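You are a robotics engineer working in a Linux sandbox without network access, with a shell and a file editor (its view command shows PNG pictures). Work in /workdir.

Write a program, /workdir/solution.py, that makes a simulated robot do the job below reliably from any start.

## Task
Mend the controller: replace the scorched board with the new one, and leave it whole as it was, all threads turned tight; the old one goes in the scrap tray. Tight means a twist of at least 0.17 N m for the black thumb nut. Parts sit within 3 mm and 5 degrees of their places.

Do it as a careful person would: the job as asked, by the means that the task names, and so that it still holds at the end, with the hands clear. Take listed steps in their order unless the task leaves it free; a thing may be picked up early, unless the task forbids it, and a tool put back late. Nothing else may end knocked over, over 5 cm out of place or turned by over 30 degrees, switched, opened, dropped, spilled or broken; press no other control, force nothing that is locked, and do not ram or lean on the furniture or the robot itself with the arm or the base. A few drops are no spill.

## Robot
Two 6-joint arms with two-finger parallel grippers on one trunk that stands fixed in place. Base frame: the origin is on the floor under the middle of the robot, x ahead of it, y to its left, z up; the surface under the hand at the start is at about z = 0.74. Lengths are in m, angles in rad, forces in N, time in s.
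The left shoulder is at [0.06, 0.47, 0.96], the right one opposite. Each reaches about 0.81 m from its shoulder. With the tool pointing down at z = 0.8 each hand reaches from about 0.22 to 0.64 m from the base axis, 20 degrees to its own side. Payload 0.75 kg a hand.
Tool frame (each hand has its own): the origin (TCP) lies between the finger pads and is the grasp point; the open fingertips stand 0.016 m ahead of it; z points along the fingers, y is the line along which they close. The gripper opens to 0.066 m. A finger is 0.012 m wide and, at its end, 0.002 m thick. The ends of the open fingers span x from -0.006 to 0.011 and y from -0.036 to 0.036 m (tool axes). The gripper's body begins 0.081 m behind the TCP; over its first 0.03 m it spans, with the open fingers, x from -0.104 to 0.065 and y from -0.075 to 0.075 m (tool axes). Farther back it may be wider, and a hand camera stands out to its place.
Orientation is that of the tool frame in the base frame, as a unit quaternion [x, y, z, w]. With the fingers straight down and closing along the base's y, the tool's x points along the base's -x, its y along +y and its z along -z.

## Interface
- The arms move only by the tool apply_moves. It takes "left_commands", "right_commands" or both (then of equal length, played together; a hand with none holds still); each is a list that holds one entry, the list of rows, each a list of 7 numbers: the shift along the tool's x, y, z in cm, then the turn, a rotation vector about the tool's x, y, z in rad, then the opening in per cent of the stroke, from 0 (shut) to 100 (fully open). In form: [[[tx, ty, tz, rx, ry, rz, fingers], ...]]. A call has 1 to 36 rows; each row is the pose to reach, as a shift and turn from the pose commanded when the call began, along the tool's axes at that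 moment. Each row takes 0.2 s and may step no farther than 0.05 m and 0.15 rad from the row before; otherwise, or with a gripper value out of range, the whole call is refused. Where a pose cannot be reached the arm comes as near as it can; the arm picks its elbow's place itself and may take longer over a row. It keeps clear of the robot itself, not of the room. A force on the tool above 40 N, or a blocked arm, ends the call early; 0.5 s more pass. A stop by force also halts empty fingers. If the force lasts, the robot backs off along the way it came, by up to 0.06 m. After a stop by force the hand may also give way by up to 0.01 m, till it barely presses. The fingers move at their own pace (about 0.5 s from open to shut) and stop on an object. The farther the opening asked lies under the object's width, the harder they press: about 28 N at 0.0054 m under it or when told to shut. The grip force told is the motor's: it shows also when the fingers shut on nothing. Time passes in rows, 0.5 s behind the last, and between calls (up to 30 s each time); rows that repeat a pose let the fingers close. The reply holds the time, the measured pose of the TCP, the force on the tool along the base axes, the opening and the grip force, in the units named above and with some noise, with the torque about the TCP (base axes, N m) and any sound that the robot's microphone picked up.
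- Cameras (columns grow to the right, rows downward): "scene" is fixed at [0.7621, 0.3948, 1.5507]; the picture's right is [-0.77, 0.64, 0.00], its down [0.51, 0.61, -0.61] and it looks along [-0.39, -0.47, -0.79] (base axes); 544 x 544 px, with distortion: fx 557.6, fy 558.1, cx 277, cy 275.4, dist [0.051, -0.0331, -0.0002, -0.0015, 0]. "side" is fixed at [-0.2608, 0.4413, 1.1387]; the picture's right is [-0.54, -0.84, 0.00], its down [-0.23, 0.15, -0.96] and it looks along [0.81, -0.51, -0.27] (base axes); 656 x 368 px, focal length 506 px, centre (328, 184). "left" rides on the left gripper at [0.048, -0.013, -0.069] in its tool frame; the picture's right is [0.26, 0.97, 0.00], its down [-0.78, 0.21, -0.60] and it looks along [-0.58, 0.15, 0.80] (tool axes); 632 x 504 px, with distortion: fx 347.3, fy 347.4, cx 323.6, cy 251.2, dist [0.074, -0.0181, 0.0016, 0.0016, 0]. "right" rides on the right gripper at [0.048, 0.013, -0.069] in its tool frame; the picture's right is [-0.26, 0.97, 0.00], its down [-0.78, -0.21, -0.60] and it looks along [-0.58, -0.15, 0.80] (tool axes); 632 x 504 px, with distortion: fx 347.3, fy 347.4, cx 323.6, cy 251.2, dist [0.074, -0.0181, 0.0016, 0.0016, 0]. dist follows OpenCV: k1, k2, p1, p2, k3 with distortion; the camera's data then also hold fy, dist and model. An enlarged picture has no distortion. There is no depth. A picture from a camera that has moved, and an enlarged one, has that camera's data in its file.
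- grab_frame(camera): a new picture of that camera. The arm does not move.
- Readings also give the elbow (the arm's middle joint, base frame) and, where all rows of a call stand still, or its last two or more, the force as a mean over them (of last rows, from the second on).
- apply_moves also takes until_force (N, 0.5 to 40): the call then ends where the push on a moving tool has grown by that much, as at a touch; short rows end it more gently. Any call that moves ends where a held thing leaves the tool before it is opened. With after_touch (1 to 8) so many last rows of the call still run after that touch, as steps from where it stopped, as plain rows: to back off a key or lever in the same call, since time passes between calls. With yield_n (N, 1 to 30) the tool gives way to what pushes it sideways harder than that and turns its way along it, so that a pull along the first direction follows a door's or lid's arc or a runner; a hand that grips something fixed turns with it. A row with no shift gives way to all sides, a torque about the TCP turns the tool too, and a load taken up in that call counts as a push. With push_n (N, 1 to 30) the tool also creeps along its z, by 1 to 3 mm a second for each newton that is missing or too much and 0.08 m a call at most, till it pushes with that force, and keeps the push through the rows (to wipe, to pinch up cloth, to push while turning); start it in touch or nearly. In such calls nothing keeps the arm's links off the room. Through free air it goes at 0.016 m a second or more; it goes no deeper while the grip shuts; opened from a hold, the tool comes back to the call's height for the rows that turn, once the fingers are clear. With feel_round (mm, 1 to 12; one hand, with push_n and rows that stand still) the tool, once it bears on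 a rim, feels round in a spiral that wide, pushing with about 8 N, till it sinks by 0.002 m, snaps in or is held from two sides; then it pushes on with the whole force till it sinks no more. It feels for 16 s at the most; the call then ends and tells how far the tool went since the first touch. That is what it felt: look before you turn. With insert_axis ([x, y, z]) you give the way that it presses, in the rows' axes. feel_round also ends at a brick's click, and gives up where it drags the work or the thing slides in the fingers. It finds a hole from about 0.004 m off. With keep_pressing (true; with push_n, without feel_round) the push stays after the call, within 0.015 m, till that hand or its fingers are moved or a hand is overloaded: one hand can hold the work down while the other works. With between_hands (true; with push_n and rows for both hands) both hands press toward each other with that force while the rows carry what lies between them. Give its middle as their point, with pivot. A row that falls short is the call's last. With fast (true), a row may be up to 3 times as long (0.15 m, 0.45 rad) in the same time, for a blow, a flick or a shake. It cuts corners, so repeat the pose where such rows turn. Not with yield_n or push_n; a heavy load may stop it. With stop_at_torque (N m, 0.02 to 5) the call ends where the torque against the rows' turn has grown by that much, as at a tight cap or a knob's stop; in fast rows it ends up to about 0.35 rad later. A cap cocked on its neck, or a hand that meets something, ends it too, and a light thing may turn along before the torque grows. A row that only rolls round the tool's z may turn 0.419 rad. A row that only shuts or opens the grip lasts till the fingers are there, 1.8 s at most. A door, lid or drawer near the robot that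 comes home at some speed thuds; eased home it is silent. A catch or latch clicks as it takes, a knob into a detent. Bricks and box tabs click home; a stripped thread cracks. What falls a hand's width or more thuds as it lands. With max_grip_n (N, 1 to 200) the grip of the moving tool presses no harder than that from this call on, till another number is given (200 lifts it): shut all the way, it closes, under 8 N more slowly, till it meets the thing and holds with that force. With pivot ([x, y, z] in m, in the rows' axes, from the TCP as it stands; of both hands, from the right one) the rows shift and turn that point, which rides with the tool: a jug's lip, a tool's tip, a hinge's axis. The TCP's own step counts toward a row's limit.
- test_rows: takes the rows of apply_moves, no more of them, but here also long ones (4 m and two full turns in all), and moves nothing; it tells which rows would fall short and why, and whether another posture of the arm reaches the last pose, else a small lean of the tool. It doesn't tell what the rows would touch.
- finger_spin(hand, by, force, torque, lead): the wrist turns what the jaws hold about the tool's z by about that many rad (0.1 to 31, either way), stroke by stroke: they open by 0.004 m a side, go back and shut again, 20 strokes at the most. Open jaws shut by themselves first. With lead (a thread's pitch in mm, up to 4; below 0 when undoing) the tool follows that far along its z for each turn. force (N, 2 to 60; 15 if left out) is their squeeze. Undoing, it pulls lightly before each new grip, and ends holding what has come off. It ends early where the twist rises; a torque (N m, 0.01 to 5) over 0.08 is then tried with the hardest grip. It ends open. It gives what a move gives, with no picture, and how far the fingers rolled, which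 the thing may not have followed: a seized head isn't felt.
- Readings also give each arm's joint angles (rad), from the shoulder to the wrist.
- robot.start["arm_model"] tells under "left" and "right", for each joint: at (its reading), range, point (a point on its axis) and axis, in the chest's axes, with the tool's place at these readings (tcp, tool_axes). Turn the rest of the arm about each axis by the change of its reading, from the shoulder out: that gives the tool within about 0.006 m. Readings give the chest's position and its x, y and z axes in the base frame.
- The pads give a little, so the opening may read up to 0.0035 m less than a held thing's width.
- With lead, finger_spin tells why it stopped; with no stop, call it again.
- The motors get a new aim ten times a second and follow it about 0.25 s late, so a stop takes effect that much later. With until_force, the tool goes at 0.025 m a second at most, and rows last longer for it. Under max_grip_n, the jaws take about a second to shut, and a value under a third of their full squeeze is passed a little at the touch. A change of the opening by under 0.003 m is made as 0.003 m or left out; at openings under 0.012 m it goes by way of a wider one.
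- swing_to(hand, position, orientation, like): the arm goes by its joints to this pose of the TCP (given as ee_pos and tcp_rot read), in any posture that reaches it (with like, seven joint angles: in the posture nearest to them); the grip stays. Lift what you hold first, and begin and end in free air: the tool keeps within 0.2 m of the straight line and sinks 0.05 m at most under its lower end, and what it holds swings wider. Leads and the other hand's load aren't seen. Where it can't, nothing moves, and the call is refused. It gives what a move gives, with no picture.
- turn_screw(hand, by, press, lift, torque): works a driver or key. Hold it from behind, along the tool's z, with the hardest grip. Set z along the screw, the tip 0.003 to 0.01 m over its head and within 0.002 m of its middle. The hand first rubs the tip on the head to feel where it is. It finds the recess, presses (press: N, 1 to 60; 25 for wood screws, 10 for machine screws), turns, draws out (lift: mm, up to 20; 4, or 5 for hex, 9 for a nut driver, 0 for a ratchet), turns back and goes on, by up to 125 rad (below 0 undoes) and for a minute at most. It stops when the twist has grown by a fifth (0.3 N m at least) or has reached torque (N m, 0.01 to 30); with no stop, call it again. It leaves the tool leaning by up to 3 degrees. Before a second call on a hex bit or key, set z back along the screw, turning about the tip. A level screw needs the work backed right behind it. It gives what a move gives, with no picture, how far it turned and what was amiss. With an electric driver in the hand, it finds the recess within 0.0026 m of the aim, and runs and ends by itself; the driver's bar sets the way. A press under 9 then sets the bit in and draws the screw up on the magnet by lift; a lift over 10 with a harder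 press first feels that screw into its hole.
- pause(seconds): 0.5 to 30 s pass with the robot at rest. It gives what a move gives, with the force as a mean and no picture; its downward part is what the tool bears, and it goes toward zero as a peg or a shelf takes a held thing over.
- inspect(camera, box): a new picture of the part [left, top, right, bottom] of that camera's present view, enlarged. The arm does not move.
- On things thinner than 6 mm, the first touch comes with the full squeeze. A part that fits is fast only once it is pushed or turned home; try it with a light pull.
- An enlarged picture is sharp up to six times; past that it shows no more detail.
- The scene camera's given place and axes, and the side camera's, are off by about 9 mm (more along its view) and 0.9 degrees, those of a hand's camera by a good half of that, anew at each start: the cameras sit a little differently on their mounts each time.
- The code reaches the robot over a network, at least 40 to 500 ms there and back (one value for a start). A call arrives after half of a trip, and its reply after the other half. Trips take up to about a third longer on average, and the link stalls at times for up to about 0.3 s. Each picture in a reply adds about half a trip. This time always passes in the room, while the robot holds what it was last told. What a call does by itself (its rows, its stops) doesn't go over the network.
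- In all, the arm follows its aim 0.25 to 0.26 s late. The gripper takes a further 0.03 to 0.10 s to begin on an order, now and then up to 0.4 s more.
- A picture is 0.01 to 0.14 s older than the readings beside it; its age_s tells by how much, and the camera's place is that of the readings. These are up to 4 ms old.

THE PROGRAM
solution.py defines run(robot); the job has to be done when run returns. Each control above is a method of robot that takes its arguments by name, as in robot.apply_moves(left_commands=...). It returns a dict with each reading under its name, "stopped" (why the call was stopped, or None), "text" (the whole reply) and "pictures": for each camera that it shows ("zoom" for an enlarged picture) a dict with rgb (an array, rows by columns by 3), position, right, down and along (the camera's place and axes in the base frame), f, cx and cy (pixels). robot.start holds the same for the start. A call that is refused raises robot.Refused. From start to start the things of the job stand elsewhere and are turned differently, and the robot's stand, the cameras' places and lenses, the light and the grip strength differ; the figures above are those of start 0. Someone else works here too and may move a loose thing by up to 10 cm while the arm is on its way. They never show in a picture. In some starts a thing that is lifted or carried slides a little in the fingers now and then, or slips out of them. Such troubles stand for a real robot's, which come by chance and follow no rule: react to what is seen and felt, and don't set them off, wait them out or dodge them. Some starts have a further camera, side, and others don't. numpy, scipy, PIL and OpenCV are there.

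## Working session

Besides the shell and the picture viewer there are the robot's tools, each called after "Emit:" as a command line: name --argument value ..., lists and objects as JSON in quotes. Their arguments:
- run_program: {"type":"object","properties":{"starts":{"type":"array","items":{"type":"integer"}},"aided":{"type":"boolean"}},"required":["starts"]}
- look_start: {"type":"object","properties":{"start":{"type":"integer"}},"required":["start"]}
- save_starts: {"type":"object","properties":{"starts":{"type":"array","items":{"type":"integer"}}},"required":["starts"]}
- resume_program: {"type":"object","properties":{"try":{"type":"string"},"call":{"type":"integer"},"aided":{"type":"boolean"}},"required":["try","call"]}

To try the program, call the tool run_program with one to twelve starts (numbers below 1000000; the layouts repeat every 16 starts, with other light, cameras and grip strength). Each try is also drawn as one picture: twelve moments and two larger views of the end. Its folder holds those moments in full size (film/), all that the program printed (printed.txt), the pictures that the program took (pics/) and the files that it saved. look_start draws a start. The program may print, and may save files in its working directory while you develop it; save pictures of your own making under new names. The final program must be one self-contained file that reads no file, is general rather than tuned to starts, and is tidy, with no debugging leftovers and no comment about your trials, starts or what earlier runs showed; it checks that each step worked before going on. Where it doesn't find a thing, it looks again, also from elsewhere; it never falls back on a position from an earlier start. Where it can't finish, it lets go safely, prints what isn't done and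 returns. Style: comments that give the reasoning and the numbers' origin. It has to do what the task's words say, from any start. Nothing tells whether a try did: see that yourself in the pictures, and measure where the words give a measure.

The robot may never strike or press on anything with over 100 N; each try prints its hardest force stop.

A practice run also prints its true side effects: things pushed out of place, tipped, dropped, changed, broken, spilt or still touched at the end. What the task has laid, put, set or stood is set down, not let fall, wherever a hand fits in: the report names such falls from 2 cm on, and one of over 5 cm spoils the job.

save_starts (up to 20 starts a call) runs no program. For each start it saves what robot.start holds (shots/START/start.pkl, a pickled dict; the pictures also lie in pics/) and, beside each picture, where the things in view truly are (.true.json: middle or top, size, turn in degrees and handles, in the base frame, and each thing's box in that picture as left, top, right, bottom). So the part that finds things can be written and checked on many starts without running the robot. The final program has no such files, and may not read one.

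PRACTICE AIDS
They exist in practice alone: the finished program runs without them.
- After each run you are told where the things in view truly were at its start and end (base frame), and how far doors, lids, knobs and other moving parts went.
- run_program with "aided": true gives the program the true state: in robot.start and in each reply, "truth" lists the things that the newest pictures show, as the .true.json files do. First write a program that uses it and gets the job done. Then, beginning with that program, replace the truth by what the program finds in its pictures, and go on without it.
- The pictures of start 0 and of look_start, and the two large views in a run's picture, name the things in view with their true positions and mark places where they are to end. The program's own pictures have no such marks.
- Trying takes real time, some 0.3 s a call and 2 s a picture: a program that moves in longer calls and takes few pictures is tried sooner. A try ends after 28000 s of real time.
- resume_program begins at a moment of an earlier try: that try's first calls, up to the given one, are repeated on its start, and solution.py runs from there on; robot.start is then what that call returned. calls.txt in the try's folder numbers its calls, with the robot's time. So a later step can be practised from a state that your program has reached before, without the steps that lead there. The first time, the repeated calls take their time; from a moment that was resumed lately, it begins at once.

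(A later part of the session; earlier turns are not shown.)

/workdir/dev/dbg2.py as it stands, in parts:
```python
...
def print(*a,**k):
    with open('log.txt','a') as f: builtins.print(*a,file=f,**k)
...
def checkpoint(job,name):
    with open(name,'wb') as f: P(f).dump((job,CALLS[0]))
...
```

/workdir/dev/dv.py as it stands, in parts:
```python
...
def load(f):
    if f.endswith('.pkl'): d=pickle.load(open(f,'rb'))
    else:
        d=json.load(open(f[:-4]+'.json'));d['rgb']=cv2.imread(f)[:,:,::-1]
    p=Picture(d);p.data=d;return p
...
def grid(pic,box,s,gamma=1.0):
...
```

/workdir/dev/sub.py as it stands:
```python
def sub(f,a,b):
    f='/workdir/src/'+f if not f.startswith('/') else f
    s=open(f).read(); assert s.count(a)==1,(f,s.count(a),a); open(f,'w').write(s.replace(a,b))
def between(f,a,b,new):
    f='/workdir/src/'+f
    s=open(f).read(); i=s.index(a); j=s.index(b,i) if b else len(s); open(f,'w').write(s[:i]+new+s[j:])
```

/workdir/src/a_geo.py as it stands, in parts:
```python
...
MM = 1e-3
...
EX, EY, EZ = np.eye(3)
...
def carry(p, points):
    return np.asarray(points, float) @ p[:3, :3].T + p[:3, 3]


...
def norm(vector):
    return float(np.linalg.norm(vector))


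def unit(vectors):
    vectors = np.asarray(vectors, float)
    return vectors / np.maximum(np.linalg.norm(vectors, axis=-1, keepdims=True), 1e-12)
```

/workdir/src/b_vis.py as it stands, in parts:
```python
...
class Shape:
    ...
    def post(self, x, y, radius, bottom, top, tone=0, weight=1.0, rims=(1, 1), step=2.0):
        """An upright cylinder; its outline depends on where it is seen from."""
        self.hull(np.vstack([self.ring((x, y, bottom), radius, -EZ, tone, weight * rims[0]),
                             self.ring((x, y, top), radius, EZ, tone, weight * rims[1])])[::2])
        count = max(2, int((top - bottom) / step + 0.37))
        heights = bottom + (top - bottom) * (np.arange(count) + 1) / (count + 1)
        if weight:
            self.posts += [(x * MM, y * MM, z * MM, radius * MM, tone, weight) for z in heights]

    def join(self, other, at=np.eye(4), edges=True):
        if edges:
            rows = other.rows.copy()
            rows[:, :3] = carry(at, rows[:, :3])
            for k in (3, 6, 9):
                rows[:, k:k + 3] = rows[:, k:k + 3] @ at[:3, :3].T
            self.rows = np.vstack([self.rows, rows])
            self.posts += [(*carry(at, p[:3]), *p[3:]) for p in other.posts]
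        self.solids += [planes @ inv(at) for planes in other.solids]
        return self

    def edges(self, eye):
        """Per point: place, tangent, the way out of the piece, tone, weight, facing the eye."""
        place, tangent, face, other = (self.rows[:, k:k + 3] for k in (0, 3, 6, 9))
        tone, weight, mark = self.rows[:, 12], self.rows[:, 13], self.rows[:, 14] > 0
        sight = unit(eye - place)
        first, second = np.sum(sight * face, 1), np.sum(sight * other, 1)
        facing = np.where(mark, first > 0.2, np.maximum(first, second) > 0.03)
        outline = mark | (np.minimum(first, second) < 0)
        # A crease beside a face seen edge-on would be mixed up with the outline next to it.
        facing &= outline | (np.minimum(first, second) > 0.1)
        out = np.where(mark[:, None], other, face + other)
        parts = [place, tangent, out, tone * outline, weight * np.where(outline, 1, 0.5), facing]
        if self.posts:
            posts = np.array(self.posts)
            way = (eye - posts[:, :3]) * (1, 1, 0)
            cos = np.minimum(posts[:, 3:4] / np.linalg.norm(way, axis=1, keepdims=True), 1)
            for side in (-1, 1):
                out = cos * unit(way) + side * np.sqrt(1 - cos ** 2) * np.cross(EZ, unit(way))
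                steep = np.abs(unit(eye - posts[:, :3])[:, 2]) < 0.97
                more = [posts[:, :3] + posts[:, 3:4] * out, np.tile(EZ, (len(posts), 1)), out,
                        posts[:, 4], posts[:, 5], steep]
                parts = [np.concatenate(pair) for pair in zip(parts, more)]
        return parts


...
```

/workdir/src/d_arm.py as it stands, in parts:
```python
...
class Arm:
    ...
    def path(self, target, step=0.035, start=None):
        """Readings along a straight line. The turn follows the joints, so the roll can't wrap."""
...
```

```bash
cd /workdir && sed -n 345,700p src/h_job.py; cat dev/dbg2.py dev/off.py
```

```text
            # Straight up, until its rim is over the studs.
            start = hand.pose
            hand.ease_to(raised(start, 0.012), relax=False)
            hand.follow(hand.path(raised(start, (STUD_TOP - PLINTH + 16) * MM), 0.01), free=False)
            self.controller.stirred(0.001)
            hand.check_grasp()
        if hand.held is self.hood:
            self.park(hand, STROKE)

    def tell_scorched(self):
        """Sound boards have bright heat sinks; the scorched one's is burnt brown."""
        fit = self.find(self.right, self.controller, 0.19)
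        picture = fit.picture
        turned = Fit(picture, self.controller.shape, fit.seen @ flat(0, 0, 0, np.pi), spread(0.001, 0.01), picture.fingers)
        print('facing', fit.merit, turned.merit)  #dbg
        if turned.merit > fit.merit:
            self.facing, fit = self.facing @ flat(0, 0, 0, np.pi), turned
        fins = np.array([(x, y, BOARD_HEIGHT) for x in (2, 4, 6, 8) for y in 4.78 * np.arange(-3, 4)]) * MM
        light = np.array([np.median(picture.sample(picture.project(carry(fit.seen @ seat, fins)))[..., 0])
                          for seat in BOARD_SEATS])
        print('sinks', light)  #dbg
        if np.sort(light)[0] > 0.75 * np.sort(light)[1]:
            raise Upset("no board looks scorched")
        self.slot = int(light.argmin())
        self.boards = {slot: int(slot != self.slot) for slot in range(3)}
        self.dress()

    def pull_board(self):
        """The socket holds with about 8 N and the open controller weighs 5.5 N, so the right
        hand keeps it down, by the last board or else by the post, while the left one pulls."""
        puller, holder, controller = self.left, self.right, self.controller
        if self.slot not in self.boards:
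            return self.withdraw(holder)
        x = self.seat(self.slot)[0, 3] / MM
        last = max(self.seat(slot)[0, 3] / MM for slot in range(3))
        at_post = x == last
        pull = self.choose(puller, controller.pose, pull_grips(x), STROKE, [controller])[1]
        hold = self.choose(holder, controller.pose, hold_grips(STUD_X if at_post else last), STROKE, [controller])[1]
        self.withdraw(holder)
        self.find(puller, controller, 0.19)
        self.travel(puller, controller.pose @ pull @ at_mm(0, 0, -70))
        self.reach_for(holder, controller, [(0, hold)], 0.03 if at_post else STROKE,
                       [(0.06, 0.006), (0.025, 0.002), (0, 0.001)])
        self.clasp(holder, POST_WIDTH if at_post else BOARD_WIDTH, 200 if at_post else 20)
        holder.press(6)
        print('  hold', holder.force, tw(gap(holder.pose, controller.pose @ hold)))  #dbg
        controller.stirred(0.002)
        self.close_in(puller, controller, pull, [(0.04, 0.004), (0.018, 0.002), (0, 0.0008)])
        self.clasp(puller, BOARD_WIDTH, 20)
        start = puller.pose
        for rise in (0.008, 0.016, 0.026, 0.036):
            puller.ease_to(raised(start, rise), relax=False)
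            print('  pull', rise, tw(gap(start, puller.pose)), puller.force, puller.width, puller.heard)  #dbg
        holder.take(puller.reply)
        if puller.width < BOARD_WIDTH[0] or (puller.pose - start)[2, 3] < 0.015 or (
                holder.pose - controller.pose @ hold)[2, 3] > 0.008:
            puller.ease_to(start)
            raise Upset("the scorched board doesn't come out")
        puller.hold(self.old, inv(pull) @ self.seat(self.slot))
        del self.boards[self.slot]
        self.dress()
        puller.move(raised(start, 0.065), 0.003)
        controller.stirred(0.002)
        self.track(puller, controller)
        self.let_go(holder, 0.03 if at_post else STROKE, 0.04)
        self.withdraw(holder)

    def lay_in_tray(self):
        """Lays the old board down, tipped as near to flat as the hand can lean."""
        hand = self.left
        self.find(hand, self.tray, 0.27)
        # Tip it away from the side that the hand is on, until the hand leans 30 degrees past upright.
        lean = np.arcsin(inv(hand.grasp)[0, 2])
        tip = np.sign(lean) * min(abs(lean) + 32 * DEG, 75 * DEG)
        lying = at_mm(-25 * np.sin(tip), 0, 5) @ pose(turn=rot(EY * tip))
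        goals = [(0.002 * abs(np.sin(heading)), flat(0, 0, 0, heading) @ lying @ inv(hand.grasp))
                 for heading in np.arange(12) * np.pi / 6]
        goal = self.choose(hand, self.tray.pose, goals, 0.06, [self.tray])[1] @ hand.grasp
        self.travel(hand, raised(self.tray.pose @ goal, 0.05) @ inv(hand.grasp))
        hand.check_grasp()
        hand.move(raised(self.tray.pose @ goal, 0.007) @ inv(hand.grasp), 0.003)
        self.touch_down(hand, self.tray.pose @ goal)
        self.let_go(hand, 0.056, 0.06)

    def scrap_board(self):
        if self.left.held:
            self.lay_in_tray()
        fit = self.find(self.left, self.tray)
        self.withdraw(self.left)
        # Lying flat, the board covers a fifth of these points on the yellow floor.
        floor = [(x, y, 4) for x in range(-60, 61, 4) for y in range(-40, 41, 4)]
        print('  tray', fit.share_of("yellow", floor))  #dbg
        if fit.share_of("yellow", floor) > 0.94:
            raise Trouble("the scorched board isn't seen in the tray")

    # ----- putting it together -----

    def take_board(self):
        hand = self.right
        fit = self.find(hand, self.rest, 0.17)
        turned = Fit(fit.picture, self.rest.shape, fit.seen @ flat(0, 0, 0, np.pi), spread(0.001, 0.01), fit.picture.fingers)
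        print('facing', fit.merit, turned.merit)  #dbg
        if turned.merit > fit.merit:
            self.adopt(turned, self.rest)
        seat = self.controller.pose @ self.seat(self.slot)
        grips = [(cost + max(0, 0.015 - hand.ease(seat @ grip)), REST_SEAT @ grip) for cost, grip in face_grips()]
        grip = self.reach_for(hand, self.rest, grips, 0.028, [(0.045, 0.004), (0.022, 0.0015), (0, 0.0008)])
        self.clasp(hand, BOARD_THICKNESS)
        hand.hold(self.new, inv(grip) @ REST_SEAT)
        self.rest.shape, self.rest.size[2] = rest_shape(), 22 * MM
        hand.ease_to(raised(hand.pose, 0.03))
        self.track(hand, self.rest)

    def fit_board(self):
        hand, controller, seat = self.right, self.controller, self.seat(self.slot)
        mouth = (GUIDE_TOP - SLOT_FLOOR) * MM
        if self.slot in self.boards:
            # It stands in its guides, but isn't home yet.
            grip = self.reach_for(hand, controller, [(cost, raised(seat, 0.004) @ grip) for cost, grip in face_grips()],
                                  0.022, [(0.045, 0.004), (0.022, 0.0015), (0, 0.0008)])
            self.clasp(hand, BOARD_THICKNESS)
            grasp = inv(grip) @ raised(seat, 0.004)
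        else:
            if hand.held is not self.new:
                self.take_board()
            self.travel(hand, raised(controller.pose @ seat, 0.085) @ inv(hand.grasp))
            self.close_in(hand, controller, seat, [(0.08, 0.004), (mouth + 0.014, 0.0012), (mouth + 0.004, 0.0007)])
            self.work_in(hand, controller.pose @ seat, mouth)
            grasp = hand.grasp
            hand.hold(None, None)
            self.boards[self.slot] = 1
            self.dress()
        home = controller.pose @ seat @ inv(grasp)
        hand.heard = ""
        hand.ease_to(home, relax=False)
        for force in (10, 16, 21, 26, 30):
            hand.press(force, home)
            print('  push', force, tw(gap(home, hand.pose)), hand.force, hand.heard)  #dbg
            if "snap" in hand.heard:
                break
        self.let_go(hand, 0.02, 0.05)
        controller.stirred(0.002)
        fit = self.track(hand, controller)
        print('  proud', self.proud(fit) * 1e3)  #dbg
        if "snap" not in hand.heard and self.proud(fit) > 0.002:
            raise Upset("the new board isn't home")

    def proud(self, fit):
        """How far the new board stands above its seat, in the picture of a fit of the controller."""
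        seat = fit.seen @ self.seat(self.slot)
        board = seek(fit.picture, self.new.shape, [seat @ pose(EZ * height) for height in (0, 0.003, 0.006)],
                     0.001, spread((0.0005, 0.0005, 0.01), 0.005), fit.picture.fingers)
        return (inv(seat) @ board.seen)[2, 3]

    def fit_hood(self):
        hand, controller = self.right, self.controller
        grips = [(cost + np.clip(0.02 - hand.ease(controller.pose @ HOOD_SEAT @ grip), 0, 0.04), grip)
                 for cost, grip in fan_grips(0, False)]
        self.fetch(self.hood, grips, STROKE, FAN_WIDTH)
        over = (STUD_TOP - PLINTH + 12) * MM

        def target(height):
            return raised(controller.pose @ HOOD_SEAT, height) @ inv(hand.grasp)
        # The hood hides the base from straight above, so look from a little beyond it.
        beyond = inv(hand.grasp)[:3, 0] * (-0.045, -0.045, 0)
        self.travel(hand, raised(controller.pose @ pose(beyond) @ HOOD_SEAT, over + 0.01) @ inv(hand.grasp))
        self.close_in(hand, controller, pose(beyond) @ HOOD_SEAT, [(over + 0.01, 0.005)])
        hand.move(target(over), 0.001)
        hand.follow(hand.path(target(0.03), 0.01))
        hand.move(target(0.014), 0.0006, tries=6)
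        print('  hood', tw(gap(target(0), hand.pose)), hand.force)  #dbg
        self.work_in(hand, controller.pose @ HOOD_SEAT, THREAD + 0.002)
        hand.ease_to(target(-0.003))
        print('  hood', tw(gap(target(0), hand.pose)), hand.force)  #dbg
        self.hood_on = True
        self.dress()
        self.let_go(hand, STROKE, 0.04)
        self.track(hand, controller)

    def start_nut(self, stud):
        """Half a turn, from the camera on one side of the hood to the other. From there it shows
        enough edges to aim by, and from 24 mm up the stud shows past the nut."""
        hand, controller, nut = self.right, self.controller, self.nuts[stud]
        self.fetch(nut, nut_grips(nut), ROUND_NUT, NUT_WIDTH, 15)
        hand.hold(nut, inv(nut_grip(0)))    # it is round, so its turn in the fingers doesn't count
        for _ in range(3):
            self.travel(hand, raised(controller.pose @ NUT_SEATS[stud], THREAD + 0.024) @ nut_grip(np.pi / 2), within=0.003)
            self.track(hand, controller)
            end = hand.angles[5]
            hand.roll(max(end - np.pi, -SWING) - end)
            seat = self.over_nut(stud, 0) @ inv(nut_grip(0))
            self.close_in(hand, controller, seat, [(THREAD + 0.024, 0.0015)])
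            hand.move(raised(controller.pose @ seat, THREAD + 0.004) @ inv(hand.grasp), 0.0007, tries=7)
            print('  aim', tw(inv(controller.pose @ seat) @ hand.pose @ hand.grasp), end)  #dbg
            hand.ease_to(raised(controller.pose @ seat, THREAD - 0.003) @ inv(hand.grasp), relax=False)
            print('  on', tw(inv(controller.pose @ seat) @ hand.pose @ hand.grasp), hand.force)  #dbg
            hand.roll(end - hand.angles[5])
            if not self.is_free(stud):
                hand.hold(None, None)
                self.nuts_on[stud] = THREAD - PITCH
                self.dress()
                return
        raise Upset(f"the {nut.name} doesn't take its thread")

    def fit_nut(self, stud):
        hand, nut = self.right, self.nuts[stud]
        if stud in self.nuts_on:
            self.reach_nut(stud)
        else:
            self.start_nut(stud)
        # It runs down with next to no torque, until it meets the hood.
        for _ in range(10):
            self.wind_back(stud, -SWING)
            if not self.wind(stud, SWING, 18, stop_at_torque=0.06):
                break
        else:
            raise Upset(f"the {nut.name} doesn't run down")
        if self.nuts_on[stud] > 1.5 * PITCH and (self.gauge(stud) or 0) > 1.5 * PITCH:
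            self.undo_nut(stud)
            raise Upset(f"the {nut.name} jams short of the hood")
        self.nuts_on[stud] = 0.0
        # Tight is 0.17 N m. Ask for a quarter more, or for less where the fingers slip under that.
        for torque in (0.21, 0.21, 0.195, 0.18, 0.18, 0.175):
            self.wind_back(stud, -1.0)
            if not self.wind(stud, 0.4, 200, step=0.07, stop_at_torque=torque):
                break
        else:
            raise Upset(f"the {nut.name} doesn't get tight")
        self.let_go(hand, ROUND_NUT, 0.03)

    def put_back(self):
        if self.home is not None:
            self.move_controller(self.home)
        self.count_nuts()
        for hand in (self.right, self.left):
            self.withdraw(hand)
        if len(self.nuts_on) < 2:
            raise Trouble("a nut isn't seen on its stud")

    # ----- the steps, and what to do when one goes wrong -----

    def steps(self):
        return [("look round", self.survey),
                ("bring the controller within reach", self.bring_near),
                ("undo the left nut", lambda: self.undo_nut(0)),
                ("undo the right nut", lambda: self.undo_nut(1)),
                ("lift off the hood", self.lift_hood),
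                ("tell which board is scorched", self.tell_scorched),
                ("pull the scorched board", self.pull_board),
                ("lay it in the scrap tray", self.scrap_board),
                ("fit the new board", self.fit_board),
                ("put the hood on", self.fit_hood),
                ("tighten the left nut", lambda: self.fit_nut(0)),
                ("tighten the right nut", lambda: self.fit_nut(1)),
                ("put the controller back in its place", self.put_back)]

    def nearer(self, thing):
        """The hand to look at a thing with; the other one is taken aside."""
        hand, other = sorted((self.right, self.left), key=lambda hand: (
            hand.held is self.hood, thing.pose[1, 3] * hand.side < 0.1 * (hand is self.left)))
        self.withdraw(other)
        return hand

    def count_nuts(self):
        """A nut that has got away may be on its stud, and one that should be there may be gone."""
        fit = self.find(self.nearer(self.controller), self.controller)
        for stud, nut in enumerate(self.nuts):
            seat = raised(NUT_SEATS[stud], self.nuts_on.get(stud, THREAD))
            head = carry(seat, np.array(NUT_MARKS["dark"]) * MM)
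            if hidden(fit.picture.fingers, np.zeros(3), carry(fit.seen, head)).any():
                continue
            dark = fit.share_of("dark", head / MM)
            print('  count', stud, dark)  #dbg
            if dark > 0.7 and nut.lost:
                self.nuts_on[stud], nut.stands, nut.lost = THREAD - PITCH, False, False
            elif dark < 0.3 and stud in self.nuts_on:
                del self.nuts_on[stud]
                nut.put(self.controller.pose @ seat, 0.03)
                nut.lost = True
        self.dress()

    def back_off(self):
        """Notes what has fallen, lets go of what is fixed, and gets the hands clear."""
        for hand in (self.right, self.left):
            hand.take(self.robot.pause(seconds=0.5))
            if hand.held and hand.width < 0.003:
                print('DROP', hand.held.name, tw(hand.pose @ hand.grasp))  #dbg
                hand.held.put(hand.pose @ hand.grasp, 0.03)
                hand.held.lost = True
                hand.hold(None, None)
            if not hand.held and hand.opening == 0:
                hand.press(0)
                hand.grip(min(hand.width + 0.014, STROKE))
            if hand.pose[2, 3] < BENCH + 0.14:
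                hand.move(raised(hand.pose, 0.03) if hand.held else hand.pose @ pose(-EZ * 0.05))

    def recover(self):
        self.back_off()
        if self.workplace is not None and self.hood_on and self.controller.stands and not self.right.held:
            self.count_nuts()
        for thing in self.standing():
            if thing.lost:
                if thing.marks is None:
                    raise Trouble(f"the {thing.name} has fallen")
                hand = self.nearer(thing)
                self.find(hand, thing)
                if hand is self.left:
                    self.withdraw(hand)

    def attempt(self, step):
        for tries_left in reversed(range(TRIES)):
            try:
                if tries_left < TRIES - 1:
                    self.recover()
                return step()
            except Upset as upset:
                if not tries_left:
                    raise Trouble(upset) from upset
                print(f"Trying again, since {upset}.")

    def give_up(self):
        """Sets down what the hands hold, and takes them aside."""
        with suppress(Upset):
            self.back_off()
        for hand in (self.right, self.left):
            with suppress(Upset, Trouble):
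                if hand.held is self.controller:
                    self.set_down(hand, self.home, STROKE)
                elif hand.held:
                    self.park(hand, min(hand.width + 0.014, STROKE))
            with suppress(Upset):
                self.withdraw(hand)


def run(robot):
    job = Job(robot)
    steps = job.steps()
    for number, (_, step) in enumerate(steps):
        try:
            job.attempt(step)
        except Trouble as trouble:
            job.give_up()
            print(f"Stopped, since {trouble}. Not done: {'; '.join(name for name, _ in steps[number:])}.")
            return
    print("The new board is in, both nuts are tight, and the scorched board lies in the scrap tray.")

import pickle, builtins, io, time, traceback
np.set_printoptions(precision=1, suppress=True, linewidth=250)
CALLS=[0];SHOT=[0]
def print(*a,**k):
    with open('log.txt','a') as f: builtins.print(*a,file=f,**k)
def tw(p):
    t=to_twist(p) if np.shape(p)==(4,4) else np.array(p)
    return '[%.1f %.1f %.1f | %.1f %.1f %.1f]'%tuple(t*[1e3,1e3,1e3,1/DEG,1/DEG,1/DEG])
def shot(picture,fit,tag):
    im=np.ascontiguousarray(picture.rgb[:,:,::-1])
    if fit is not None and hasattr(fit,'hits') and len(fit.hits)==len(fit.trace.pixels):
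        for p,h in zip(fit.trace.pixels,fit.hits): im[int(round(p[1])),int(round(p[0]))]=(0,255,0) if h else (0,0,255)
    SHOT[0]+=1;cv2.imwrite('s%03d_c%d_%s.jpg'%(SHOT[0],CALLS[0],tag.replace(' ','_')),im,[1,92])
class Proxy:
    def __init__(s,r): s.r=r;s.start=r.start;s.Refused=r.Refused;s.t=0
    def __getattr__(s,n):
        def f(**k):
            out=getattr(s.r,n)(**k);CALLS[0]+=1;s.t=out.get('t',s.t)
            if n=='apply_moves':
                if out['stopped']: print('  STOP',CALLS[0],out['stopped'][:150])
                h=[l for l in out['text'].splitlines() if 'heard' in l]
                if h: print('  HEARD',CALLS[0],h)
            return out
        return f
class P(pickle.Pickler):
    def persistent_id(s,o):
        if isinstance(o,Proxy): return 'robot'
        if isinstance(o,type) and globals().get(o.__name__) is o and o.__module__==Job.__module__: return o.__name__
def checkpoint(job,name):
    with open(name,'wb') as f: P(f).dump((job,CALLS[0]))
def thaw(path,robot):
    class U(pickle.Unpickler):
        def persistent_load(s,i): return robot if i=='robot' else globals()[i]
    job,CALLS[0]=U(open(path,'rb')).load()
    if 'mend' in globals(): mend(job)
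    return job
_attempt=Job.attempt
def attempt(job,step,*a,**k):
    n=job.__dict__.get('step_no',0);checkpoint(job,'ck%d.pkl'%n);print('=== step',n,job.steps()[n][0],'call',CALLS[0],'t',job.robot.t,'cpu %.0f'%time.process_time())
    _attempt(job,step,*a,**k);job.step_no=n+1
Job.attempt=attempt
def run(robot):
    robot=Proxy(robot)
    job=thaw(RESUME,robot) if RESUME else Job(robot)
    try:
        for name,step in job.steps()[job.__dict__.get('step_no',0):UNTIL]: job.attempt(step)
        checkpoint(job,'ck%d.pkl'%job.step_no);print('=== end',job.step_no,'call',CALLS[0],'t',robot.t)
        if 'extra' in globals(): extra(job)
    except Exception: print(traceback.format_exc()[-900:]);builtins.print('FAILED at step',job.__dict__.get('step_no',0))
import sys,pickle,json,glob,os,builtins
sys.path.insert(0,'/workdir/dev')
from mont import mont
_dv=open('/workdir/dev/dv.py').read()
for f in sorted(glob.glob('/workdir/src/[a-h]_*.py')): exec(compile(open(f).read(),f,'exec'))
exec(_dv[_dv.index('def load'):_dv.index("exec(open('/workdir/dev/dbg.py')")])
np.set_printoptions(precision=3, suppress=True, linewidth=200)
def tw(p):
    t=to_twist(p) if np.shape(p)==(4,4) else np.array(p)
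    return '[%.1f %.1f %.1f | %.1f %.1f %.1f]'%tuple(t*[1e3,1e3,1e3,1/DEG,1/DEG,1/DEG])
def shot(*a): pass
def thaw(run,n):
    class U(pickle.Unpickler):
        def persistent_load(s,i): return None if i=='robot' else globals()[i]
    return U(open('/workdir/runs/%s/ck%d.pkl'%(run,n),'rb')).load()[0]
def photo_of(job,f,width):
    p=load(f);hand=job.left if 'left' in os.path.basename(f) else job.right
    p.hand=hand;p.angles=hand.chain.solve(p.told@inv(hand.mount),hand.angles);p.angles[5]=wrap(p.angles[5])
    p.fingers=Shape().join(finger_shape(width),hand.eye).solids
    return p
```

```bash
cd /workdir && mkdir -p old/src4 && cp src/* old/src4/ && ls runs/039_80 | head -80 | tr '\n' ' '; ls runs/039_80/pics | tail -40 | tr '\n' ' '; cat dev/dv.py | head -60; cat dev/mont.py dev/sub.py; df -h . | tail -1
```

```text
import sys,pickle,json,glob
sys.path.insert(0,'/workdir/dev')
import os
for f in sorted(glob.glob('/workdir/src/[a-e]_*.py')): exec(compile(open(f).read(),f,'exec'))
from mont import mont
np.set_printoptions(precision=4, suppress=True, linewidth=200)
def load(f):
    if f.endswith('.pkl'): d=pickle.load(open(f,'rb'))
    else:
        d=json.load(open(f[:-4]+'.json'));d['rgb']=cv2.imread(f)[:,:,::-1]
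    p=Picture(d);p.data=d;return p
def draw(pic,traces,s=2,match=3,crop=None):
    im=cv2.resize(pic.rgb[:,:,::-1],None,fx=s,fy=s,interpolation=cv2.INTER_CUBIC)
    for t in traces if isinstance(traces,list) else [traces]:
        if len(t.pixels)==0: continue
        sh,cl=t.match(match)
        for p,a,b in zip(t.pixels,sh,cl):
            col=(0,255,0) if abs(a)<1 and b>0.3 else (0,0,255)
            cv2.circle(im,tuple((((p+0.5)*s-0.5)*16).round().astype(int)),16,col,-1,cv2.LINE_AA,4)
    if crop: im=im[crop[1]*s:crop[3]*s,crop[0]*s:crop[2]*s]
    return im
def grid(pic,box,s,gamma=1.0):
    im=cv2.resize(pic.rgb[box[1]:box[3],box[0]:box[2],::-1],None,fx=s,fy=s,interpolation=cv2.INTER_CUBIC)
    im=(255*(im/255.)**gamma).astype(np.uint8)
    st=10 if s>=5 else 20 if s>=2.5 else 50
    for x in range(-(-box[0]//st)*st,box[2],st):
        X=int((x-box[0]+0.5)*s);cv2.line(im,(X,0),(X,6),(0,0,255));cv2.putText(im,str(x),(X-10,17),0,0.35,(0,0,255))
        for y in range(-(-box[1]//st)*st,box[3],st): cv2.circle(im,(X,int((y-box[1]+0.5)*s)),1,(0,0,255),-1)
    for y in range(-(-box[1]//st)*st,box[3],st):
        Y=int((y-box[1]+0.5)*s);cv2.putText(im,str(y),(2,Y+4),0,0.35,(0,0,255))
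    return im
def bundle(views,build,par,free,reaches=(8,5,3,3,2,2),verbose=True,sig=3.0):
    """views: dicts with pic, seen, key(optional), prior=(T,sig6) optional; build(par,view)->Shape"""
    par=dict(par);par0=dict(par)
    for reach in reaches:
        n=len(free);N=n+6*len(views);H=np.zeros((N,N));g=np.zeros(N);st=[]
        for i,v in enumerate(views):
            sh=build(par,v);t=Trace(v['pic'],sh,v['seen'],v.get('screens',()))
            if len(t.pixels)==0: H[n+6*i:n+6*i+6,n+6*i:n+6*i+6]+=np.eye(6);continue
            d,cl=t.match(reach);J=np.zeros((len(d),n+6));eye=inv(v['seen'])[:3,3]
            pr=lambda T,P:np.sum((v['pic'].project(carry(T,P))-t.pixels)*t.normal,1)
            for k,name in enumerate(free):
                for e in (1e-2,-1e-2):
                    s2=build({**par,name:par[name]+e},v)
                    if len(s2.rows)==len(sh.rows) and len(s2.posts)==len(sh.posts):
                        J[:,k]=pr(v['seen'],s2.edges(eye)[0][t.index])/e;break
            for k in range(6): J[:,n+k]=pr(v['seen']@from_twist(np.eye(6)[k]*1e-5),t.place)/1e-5
            w=cl*t.weight/(1+(d/(0.35*reach))**2)/0.5**2
            idx=np.r_[np.arange(n),n+6*i+np.arange(6)]
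            H[np.ix_(idx,idx)]+=J.T@(J*w[:,None]);g[idx]+=J.T@(w*d)
            T0,s6=v.get('prior',(v['seen'],np.r_[[0.02]*3,[0.1]*3]))
            e=to_twist(inv(v['seen'])@T0);H[idx[n:],idx[n:]]+=1/s6**2;g[idx[n:]]+=e/s6**2
            st.append((np.mean((np.abs(d)<1)&(cl>0.3)),np.sqrt(np.sum(w*d*d)/w.sum())));v['trace']=t
        for k,name in enumerate(free): H[k,k]+=1/sig**2;g[k]+=(par0[name]-par[name])/sig**2
        x=np.linalg.solve(H,g)
        for k,name in enumerate(free): par[name]+=x[k]
        for i,v in enumerate(views): v['seen']=v['seen']@from_twist(x[n+6*i:n+6*i+6])
    if verbose:
        C=np.sqrt(np.diag(np.linalg.inv(H)))
        print(' '.join('%s=%.2f(%.2f)'%(nm,par[nm],C[k]) for k,nm in enumerate(free)));print(np.array(st).T.round(2))
import sys,cv2,numpy as np
def mont(files,out,cols=3,scale=1.0):
    a=[cv2.imread(f) if isinstance(f,str) else f for f in files]
    if scale!=1: a=[cv2.resize(i,None,fx=scale,fy=scale,interpolation=cv2.INTER_AREA) for i in a]
    H=max(i.shape[0] for i in a);W=max(i.shape[1] for i in a)
    a=[cv2.copyMakeBorder(i,0,H-i.shape[0],0,W-i.shape[1],0) for i in a]
    while len(a)%cols:a.append(a[0]*0)
    cv2.imwrite(out,np.vstack([np.hstack(a[i:i+cols]) for i in range(0,len(a),cols)]))
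if __name__=='__main__':
    mont(sys.argv[3:],'/tmp/a.png',int(sys.argv[1]),float(sys.argv[2]))
def sub(f,a,b):
    f='/workdir/src/'+f if not f.startswith('/') else f
    s=open(f).read(); assert s.count(a)==1,(f,s.count(a),a); open(f,'w').write(s.replace(a,b))
def between(f,a,b,new):
    f='/workdir/src/'+f
    s=open(f).read(); i=s.index(a); j=s.index(b,i) if b else len(s); open(f,'w').write(s[:i]+new+s[j:])
/dev/vda        252G   67G   15G  83% /ls: cannot access 'runs/039_80': No such file or directory
ls: cannot access 'runs/039_80/pics': No such file or directory
```

```bash
cd /workdir && ls runs | tail -16 | tr '\n' ' '; du -sh runs; cat dev/lastlog dev/sum; ls -d runs/039*80; ls runs/039*80 | tail -30 | tr '\n' ' '
```

```text
037_start73 037_start74 037_start75 038_start71 039_start100 039_start103 039_start76 039_start77 039_start78 039_start79 039_start80 039_start82 039_start84 039_start87 039_start89 039_start90 66G	runs
#!/bin/bash
cd /workdir; d=$(ls -d runs/*/ | tail -1); echo $d; cut -c1-${1:-260} $d/log.txt
#!/bin/bash
# usage: sum N  (last N runs)
cd /workdir; for d in $(ls -d runs/*/ | tail -${1:-4}); do echo "## $d $(grep -E '^=== ' $d/log.txt | tail -1)"; grep -nE "Trying|DROP|Upset|Trouble|Error|STOP.*(force|left the|block)|HEARD.*(thud|crack)|isn't done|Not done" $d/log.txt | cut -c1-${2:-150} | head -${3:-12}; done
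runs/039_start80
s048_c167_controller.jpg s049_c169_controller.jpg s050_c172_controller.jpg s051_c176_grasp.jpg s052_c184_MISS.jpg s053_c186_MISS.jpg s054_c188_MISS.jpg s055_c190_MISS.jpg s056_c192_MISS.jpg s057_c196_MISS.jpg s058_c198_MISS.jpg s059_c200_MISS.jpg s060_c202_MISS.jpg s061_c204_MISS.jpg s062_c208_MISS.jpg s063_c210_MISS.jpg s064_c212_MISS.jpg s065_c214_MISS.jpg s066_c216_MISS.jpg s067_c220_MISS.jpg s068_c222_MISS.jpg s069_c224_MISS.jpg s070_c226_MISS.jpg s071_c228_MISS.jpg s072_c232_MISS.jpg s073_c234_MISS.jpg s074_c236_MISS.jpg s075_c238_MISS.jpg s076_c240_MISS.jpg solution.py 
```

```bash
cd /workdir && du -sh runs/039_start80/* | sort -h | tail -6; du -sh runs/* | sort -h | tail -5; ls runs | wc -l; ls runs/039_start80/pics | tail -5; ls runs/039_start80 | grep -v jpg | tr '\n' ' '; python3 dev/mont.py 2 1 runs/039_start80/s05[2-5]*.jpg
```

```text
6.2M	runs/039_start80/ck0.pkl
33M	runs/039_start80/pics
132M	runs/039_start80/ck1.pkl
132M	runs/039_start80/ck2.pkl
132M	runs/039_start80/ck3.pkl
132M	runs/039_start80/ck4.pkl
1.8G	runs/039_start90
1.9G	runs/033_start49
1.9G	runs/033_start58
1.9G	runs/035_start51
1.9G	runs/035_start60
93
276_right.png
278_right.json
278_right.png
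281_right.json
281_right.png
calls.txt ck0.pkl ck1.pkl ck2.pkl ck3.pkl ck4.pkl film film.png log.txt pics printed.txt solution.py 
```

View /tmp/a.png

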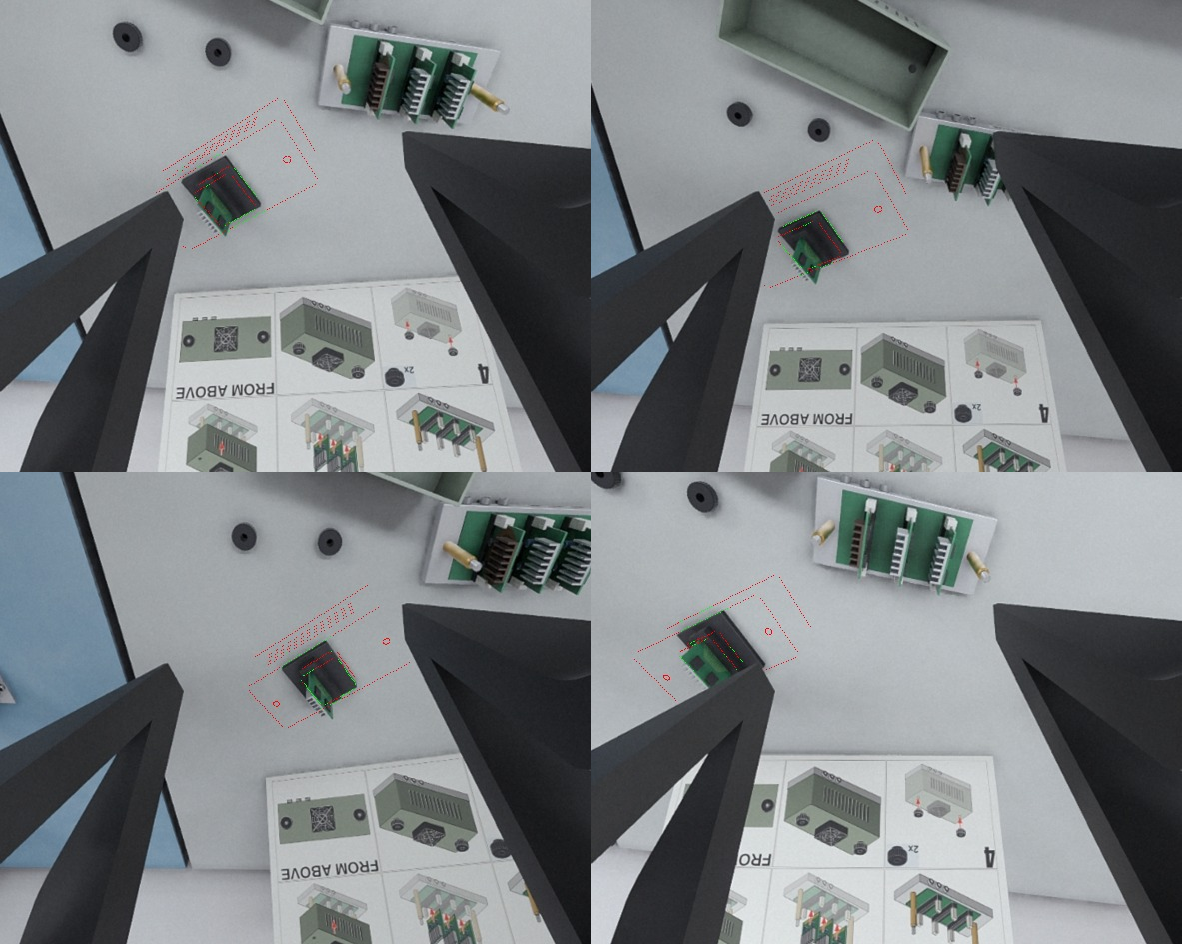

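```bash
cd /workdir && find runs -name 'ck*.pkl' -not -path 'runs/039_*' -delete; du -sh runs; python3 - <<'E'
exec(open('/workdir/dev/sub.py').read())
sub('/workdir/dev/dbg2.py',"""def checkpoint(job,name):
""","""def checkpoint(job,name):
    if job.__dict__.get('step_no',0): job.overview=[]
""")
E
ls runs/039_start80/pics | grep png | sed -n '50,62p' | tr '\n' ' '; grep -n "DROP" -B3 -A3 runs/039_start80/log.txt | cut -c1-200; tail -30 runs/039_start80/printed.txt | cut -c1-200
```

```text
22G	runs
190_right.png 197_right.png 201_right.png 203_right.png 206_right.png 210_right.png 219_right.png 221_right.png 224_right.png 226_right.png 228_right.png 232_right.png 235_right.png 111-  grasp hood 0.83/188 [-0.1 -0.1 7.2 | -0.0 0.3 0.0] w 0.0396
112-  STOP 178 stopped in row 8 (right hand): the held thing left the tool; the commanded pose is now the measured one
113-Trying again, since the right hand was stopped in row 8 (right hand): the held thing left the tool; the commanded pose is now the measured one.
114:DROP hood [384.1 -152.3 846.6 | -0.1 0.4 -60.9]
115-  MISS r hood 0.19/67
116-  MISS r hood 0.24/74
117-  MISS r hood 0.18/84
FAILED at step 4
```

```bash
cd /workdir && python3 - <<'E'
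exec(open('/workdir/dev/sub.py').read())
sub('b_vis.py','''            self.posts += [(x * MM, y * MM, z * MM, radius * MM, tone, weight) for z in heights]
''','''            self.posts += [(x * MM, y * MM, z * MM, *EZ, radius * MM, tone, weight) for z in heights]
''')
sub('b_vis.py','''            self.posts += [(*carry(at, p[:3]), *p[3:]) for p in other.posts]
''','''            self.posts += [(*carry(at, p[:3]), *(at[:3, :3] @ p[3:6]), *p[6:]) for p in other.posts]
''')
between('b_vis.py','''            posts = np.array(self.posts)
''','''        return parts
''','''            posts = np.array(self.posts)
            centre, axis, radius = posts[:, :3], posts[:, 3:6], posts[:, 6:7]
            way = np.cross(np.cross(axis, eye - centre), axis)
            cos = np.minimum(radius / np.linalg.norm(way, axis=1, keepdims=True), 1)
            aslant = np.abs(np.sum(unit(eye - centre) * axis, 1)) < 0.97
            for side in (-1, 1):
                out = cos * unit(way) + side * np.sqrt(1 - cos ** 2) * np.cross(axis, unit(way))
                more = [centre + radius * out, axis, out, posts[:, 7], posts[:, 8], aslant]
                parts = [np.concatenate(pair) for pair in zip(parts, more)]
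''')
E
python3 - <<'E'
import sys;sys.path.insert(0,'/workdir/dev')
from off import *
import glob
fs=sorted(glob.glob('/workdir/runs/039_start80/pics/*_right.png'))
fs=[f for f in fs if 195<int(os.path.basename(f)[:3])<230]
print(fs)
p=load('/workdir/runs/039_start80/pics/203_right.png')
a=grid(p,(110,0,380,150),4,0.8)
fs=sorted(glob.glob('/workdir/runs/039_start79/pics/*_right.png'))
print([os.path.basename(f)[:3] for f in fs])
cv2.imwrite('/tmp/a.png',a)
E
```

```text
['/workdir/runs/039_start80/pics/197_right.png', '/workdir/runs/039_start80/pics/201_right.png', '/workdir/runs/039_start80/pics/203_right.png', '/workdir/runs/039_start80/pics/206_right.png', '/workdir/runs/039_start80/pics/210_right.png', '/workdir/runs/039_start80/pics/219_right.png', '/workdir/runs/039_start80/pics/221_right.png', '/workdir/runs/039_start80/pics/224_right.png', '/workdir/runs/039_start80/pics/226_right.png', '/workdir/runs/039_start80/pics/228_right.png']
['000', '004', '005', '007', '010', '012', '030', '032', '038', '047', '050', '064', '068', '070', '073', '076', '083', '087', '093', '097', '101', '109', '115', '116', '131', '133', '135', '138', '146', '153', '158', '162', '166', '171', '178', '180', '184', '190', '191', '196', '204', '206', '208', '213', '217', '221', '229', '231', '240', '242', '249', '251', '254', '294', '296', '300', '302', '306', '309', '311', '313', '317', '326', '328', '330', '334', '337', '340', '354', '357', '362', '365', '368', '371', '374', '377', '381', '392', '394', '396', '398', '401', '404', '416', '418', '420', '422', '424', '428', '440', '442', '444', '446', '451', '455', '462', '464', '466', '468', '471', '476', '486', '488', '490', '492', '494', '498', '508', '510', '512', '514', '519', '523', '535', '537', '539', '541', '544', '553', '576', '596']
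```

View /tmp/a.png

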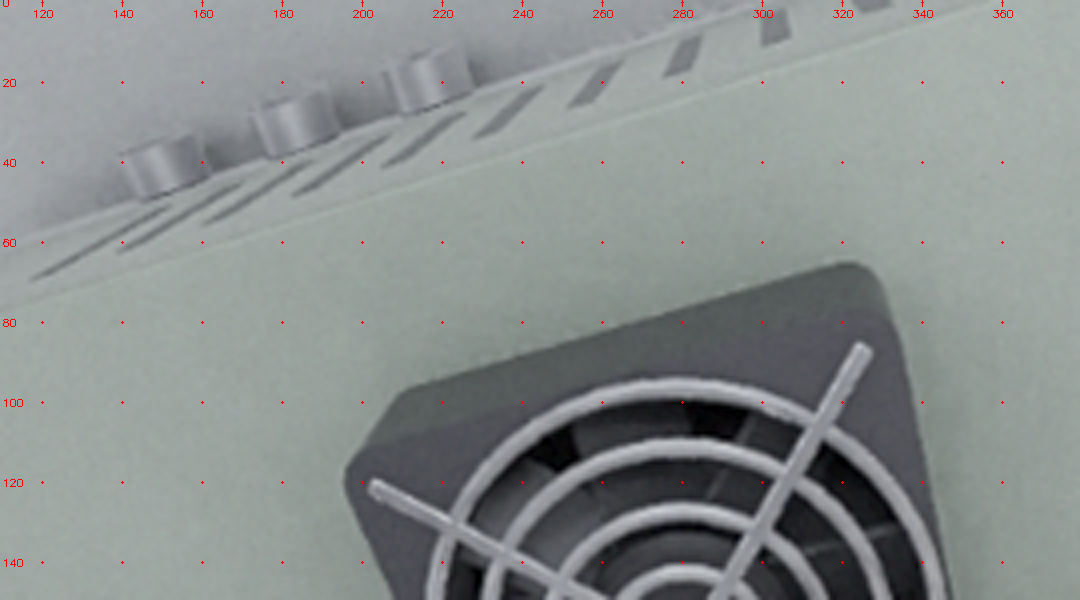

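```bash
cd /workdir && cat >> dev/off.py <<'E'
def raw_of(shotfile):
    """the raw picture that a debug shot was drawn on"""
    d=os.path.dirname(shotfile);s=cv2.resize(cv2.imread(shotfile),(60,48),interpolation=cv2.INTER_AREA).astype(float)
    if d not in _raws: _raws[d]={f:cv2.resize(load(f).rgb[:,:,::-1],(60,48),interpolation=cv2.INTER_AREA).astype(float) for f in sorted(glob.glob(d+'/pics/*_right.png')+glob.glob(d+'/pics/*_left.png'))}
    return min(_raws[d],key=lambda f:np.abs(_raws[d][f]-s).mean())
_raws={}
E
python3 - <<'E'
import sys;sys.path.insert(0,'/workdir/dev')
from off import *
for n in range(52,60): print(n,raw_of(glob.glob('/workdir/runs/039_start80/s%03d*'%n)[0]))
for n in range(92,102): f=glob.glob('/workdir/runs/039_start79/s%03d*'%n)[0];print(os.path.basename(f),raw_of(f))
for n in range(28,34): f=glob.glob('/workdir/runs/039_start79/s%03d*'%n)[0];print(os.path.basename(f),raw_of(f))
p=load(raw_of(glob.glob('/workdir/runs/039_start80/s053*')[0]))
cv2.imwrite('/tmp/a.png',grid(p,(110,0,380,150),4,0.8))
E
```

```text
52 /workdir/runs/039_start80/pics/219_right.png
53 /workdir/runs/039_start80/pics/221_right.png
54 /workdir/runs/039_start80/pics/224_right.png
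55 /workdir/runs/039_start80/pics/226_right.png
56 /workdir/runs/039_start80/pics/228_right.png
57 /workdir/runs/039_start80/pics/232_right.png
58 /workdir/runs/039_start80/pics/235_right.png
59 /workdir/runs/039_start80/pics/237_right.png
s092_c313_left_nut.jpg /workdir/runs/039_start79/pics/357_right.png
s093_c318_controller.jpg /workdir/runs/039_start79/pics/362_right.png
s094_c320_left_nut.jpg /workdir/runs/039_start79/pics/365_right.png
s095_c323_left_nut.jpg /workdir/runs/039_start79/pics/368_right.png
s096_c326_left_nut.jpg /workdir/runs/039_start79/pics/371_right.png
s097_c329_grasp.jpg /workdir/runs/039_start79/pics/374_right.png
s098_c332_grasp.jpg /workdir/runs/039_start79/pics/377_right.png
s099_c332_controller.jpg /workdir/runs/039_start79/pics/377_right.png
s100_c336_grasp.jpg /workdir/runs/039_start79/pics/381_right.png
s101_c336_controller.jpg /workdir/runs/039_start79/pics/381_right.png
s028_c87_controller.jpg /workdir/runs/039_start79/pics/109_right.png
s029_c92_gauge.jpg /workdir/runs/039_start79/pics/115_right.png
s030_c93_grasp.jpg /workdir/runs/039_start79/pics/116_right.png
s031_c105_controller.jpg /workdir/runs/039_start79/pics/131_right.png
s032_c107_left_nut.jpg /workdir/runs/039_start79/pics/133_right.png
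s033_c109_controller.jpg /workdir/runs/039_start79/pics/135_right.png
```

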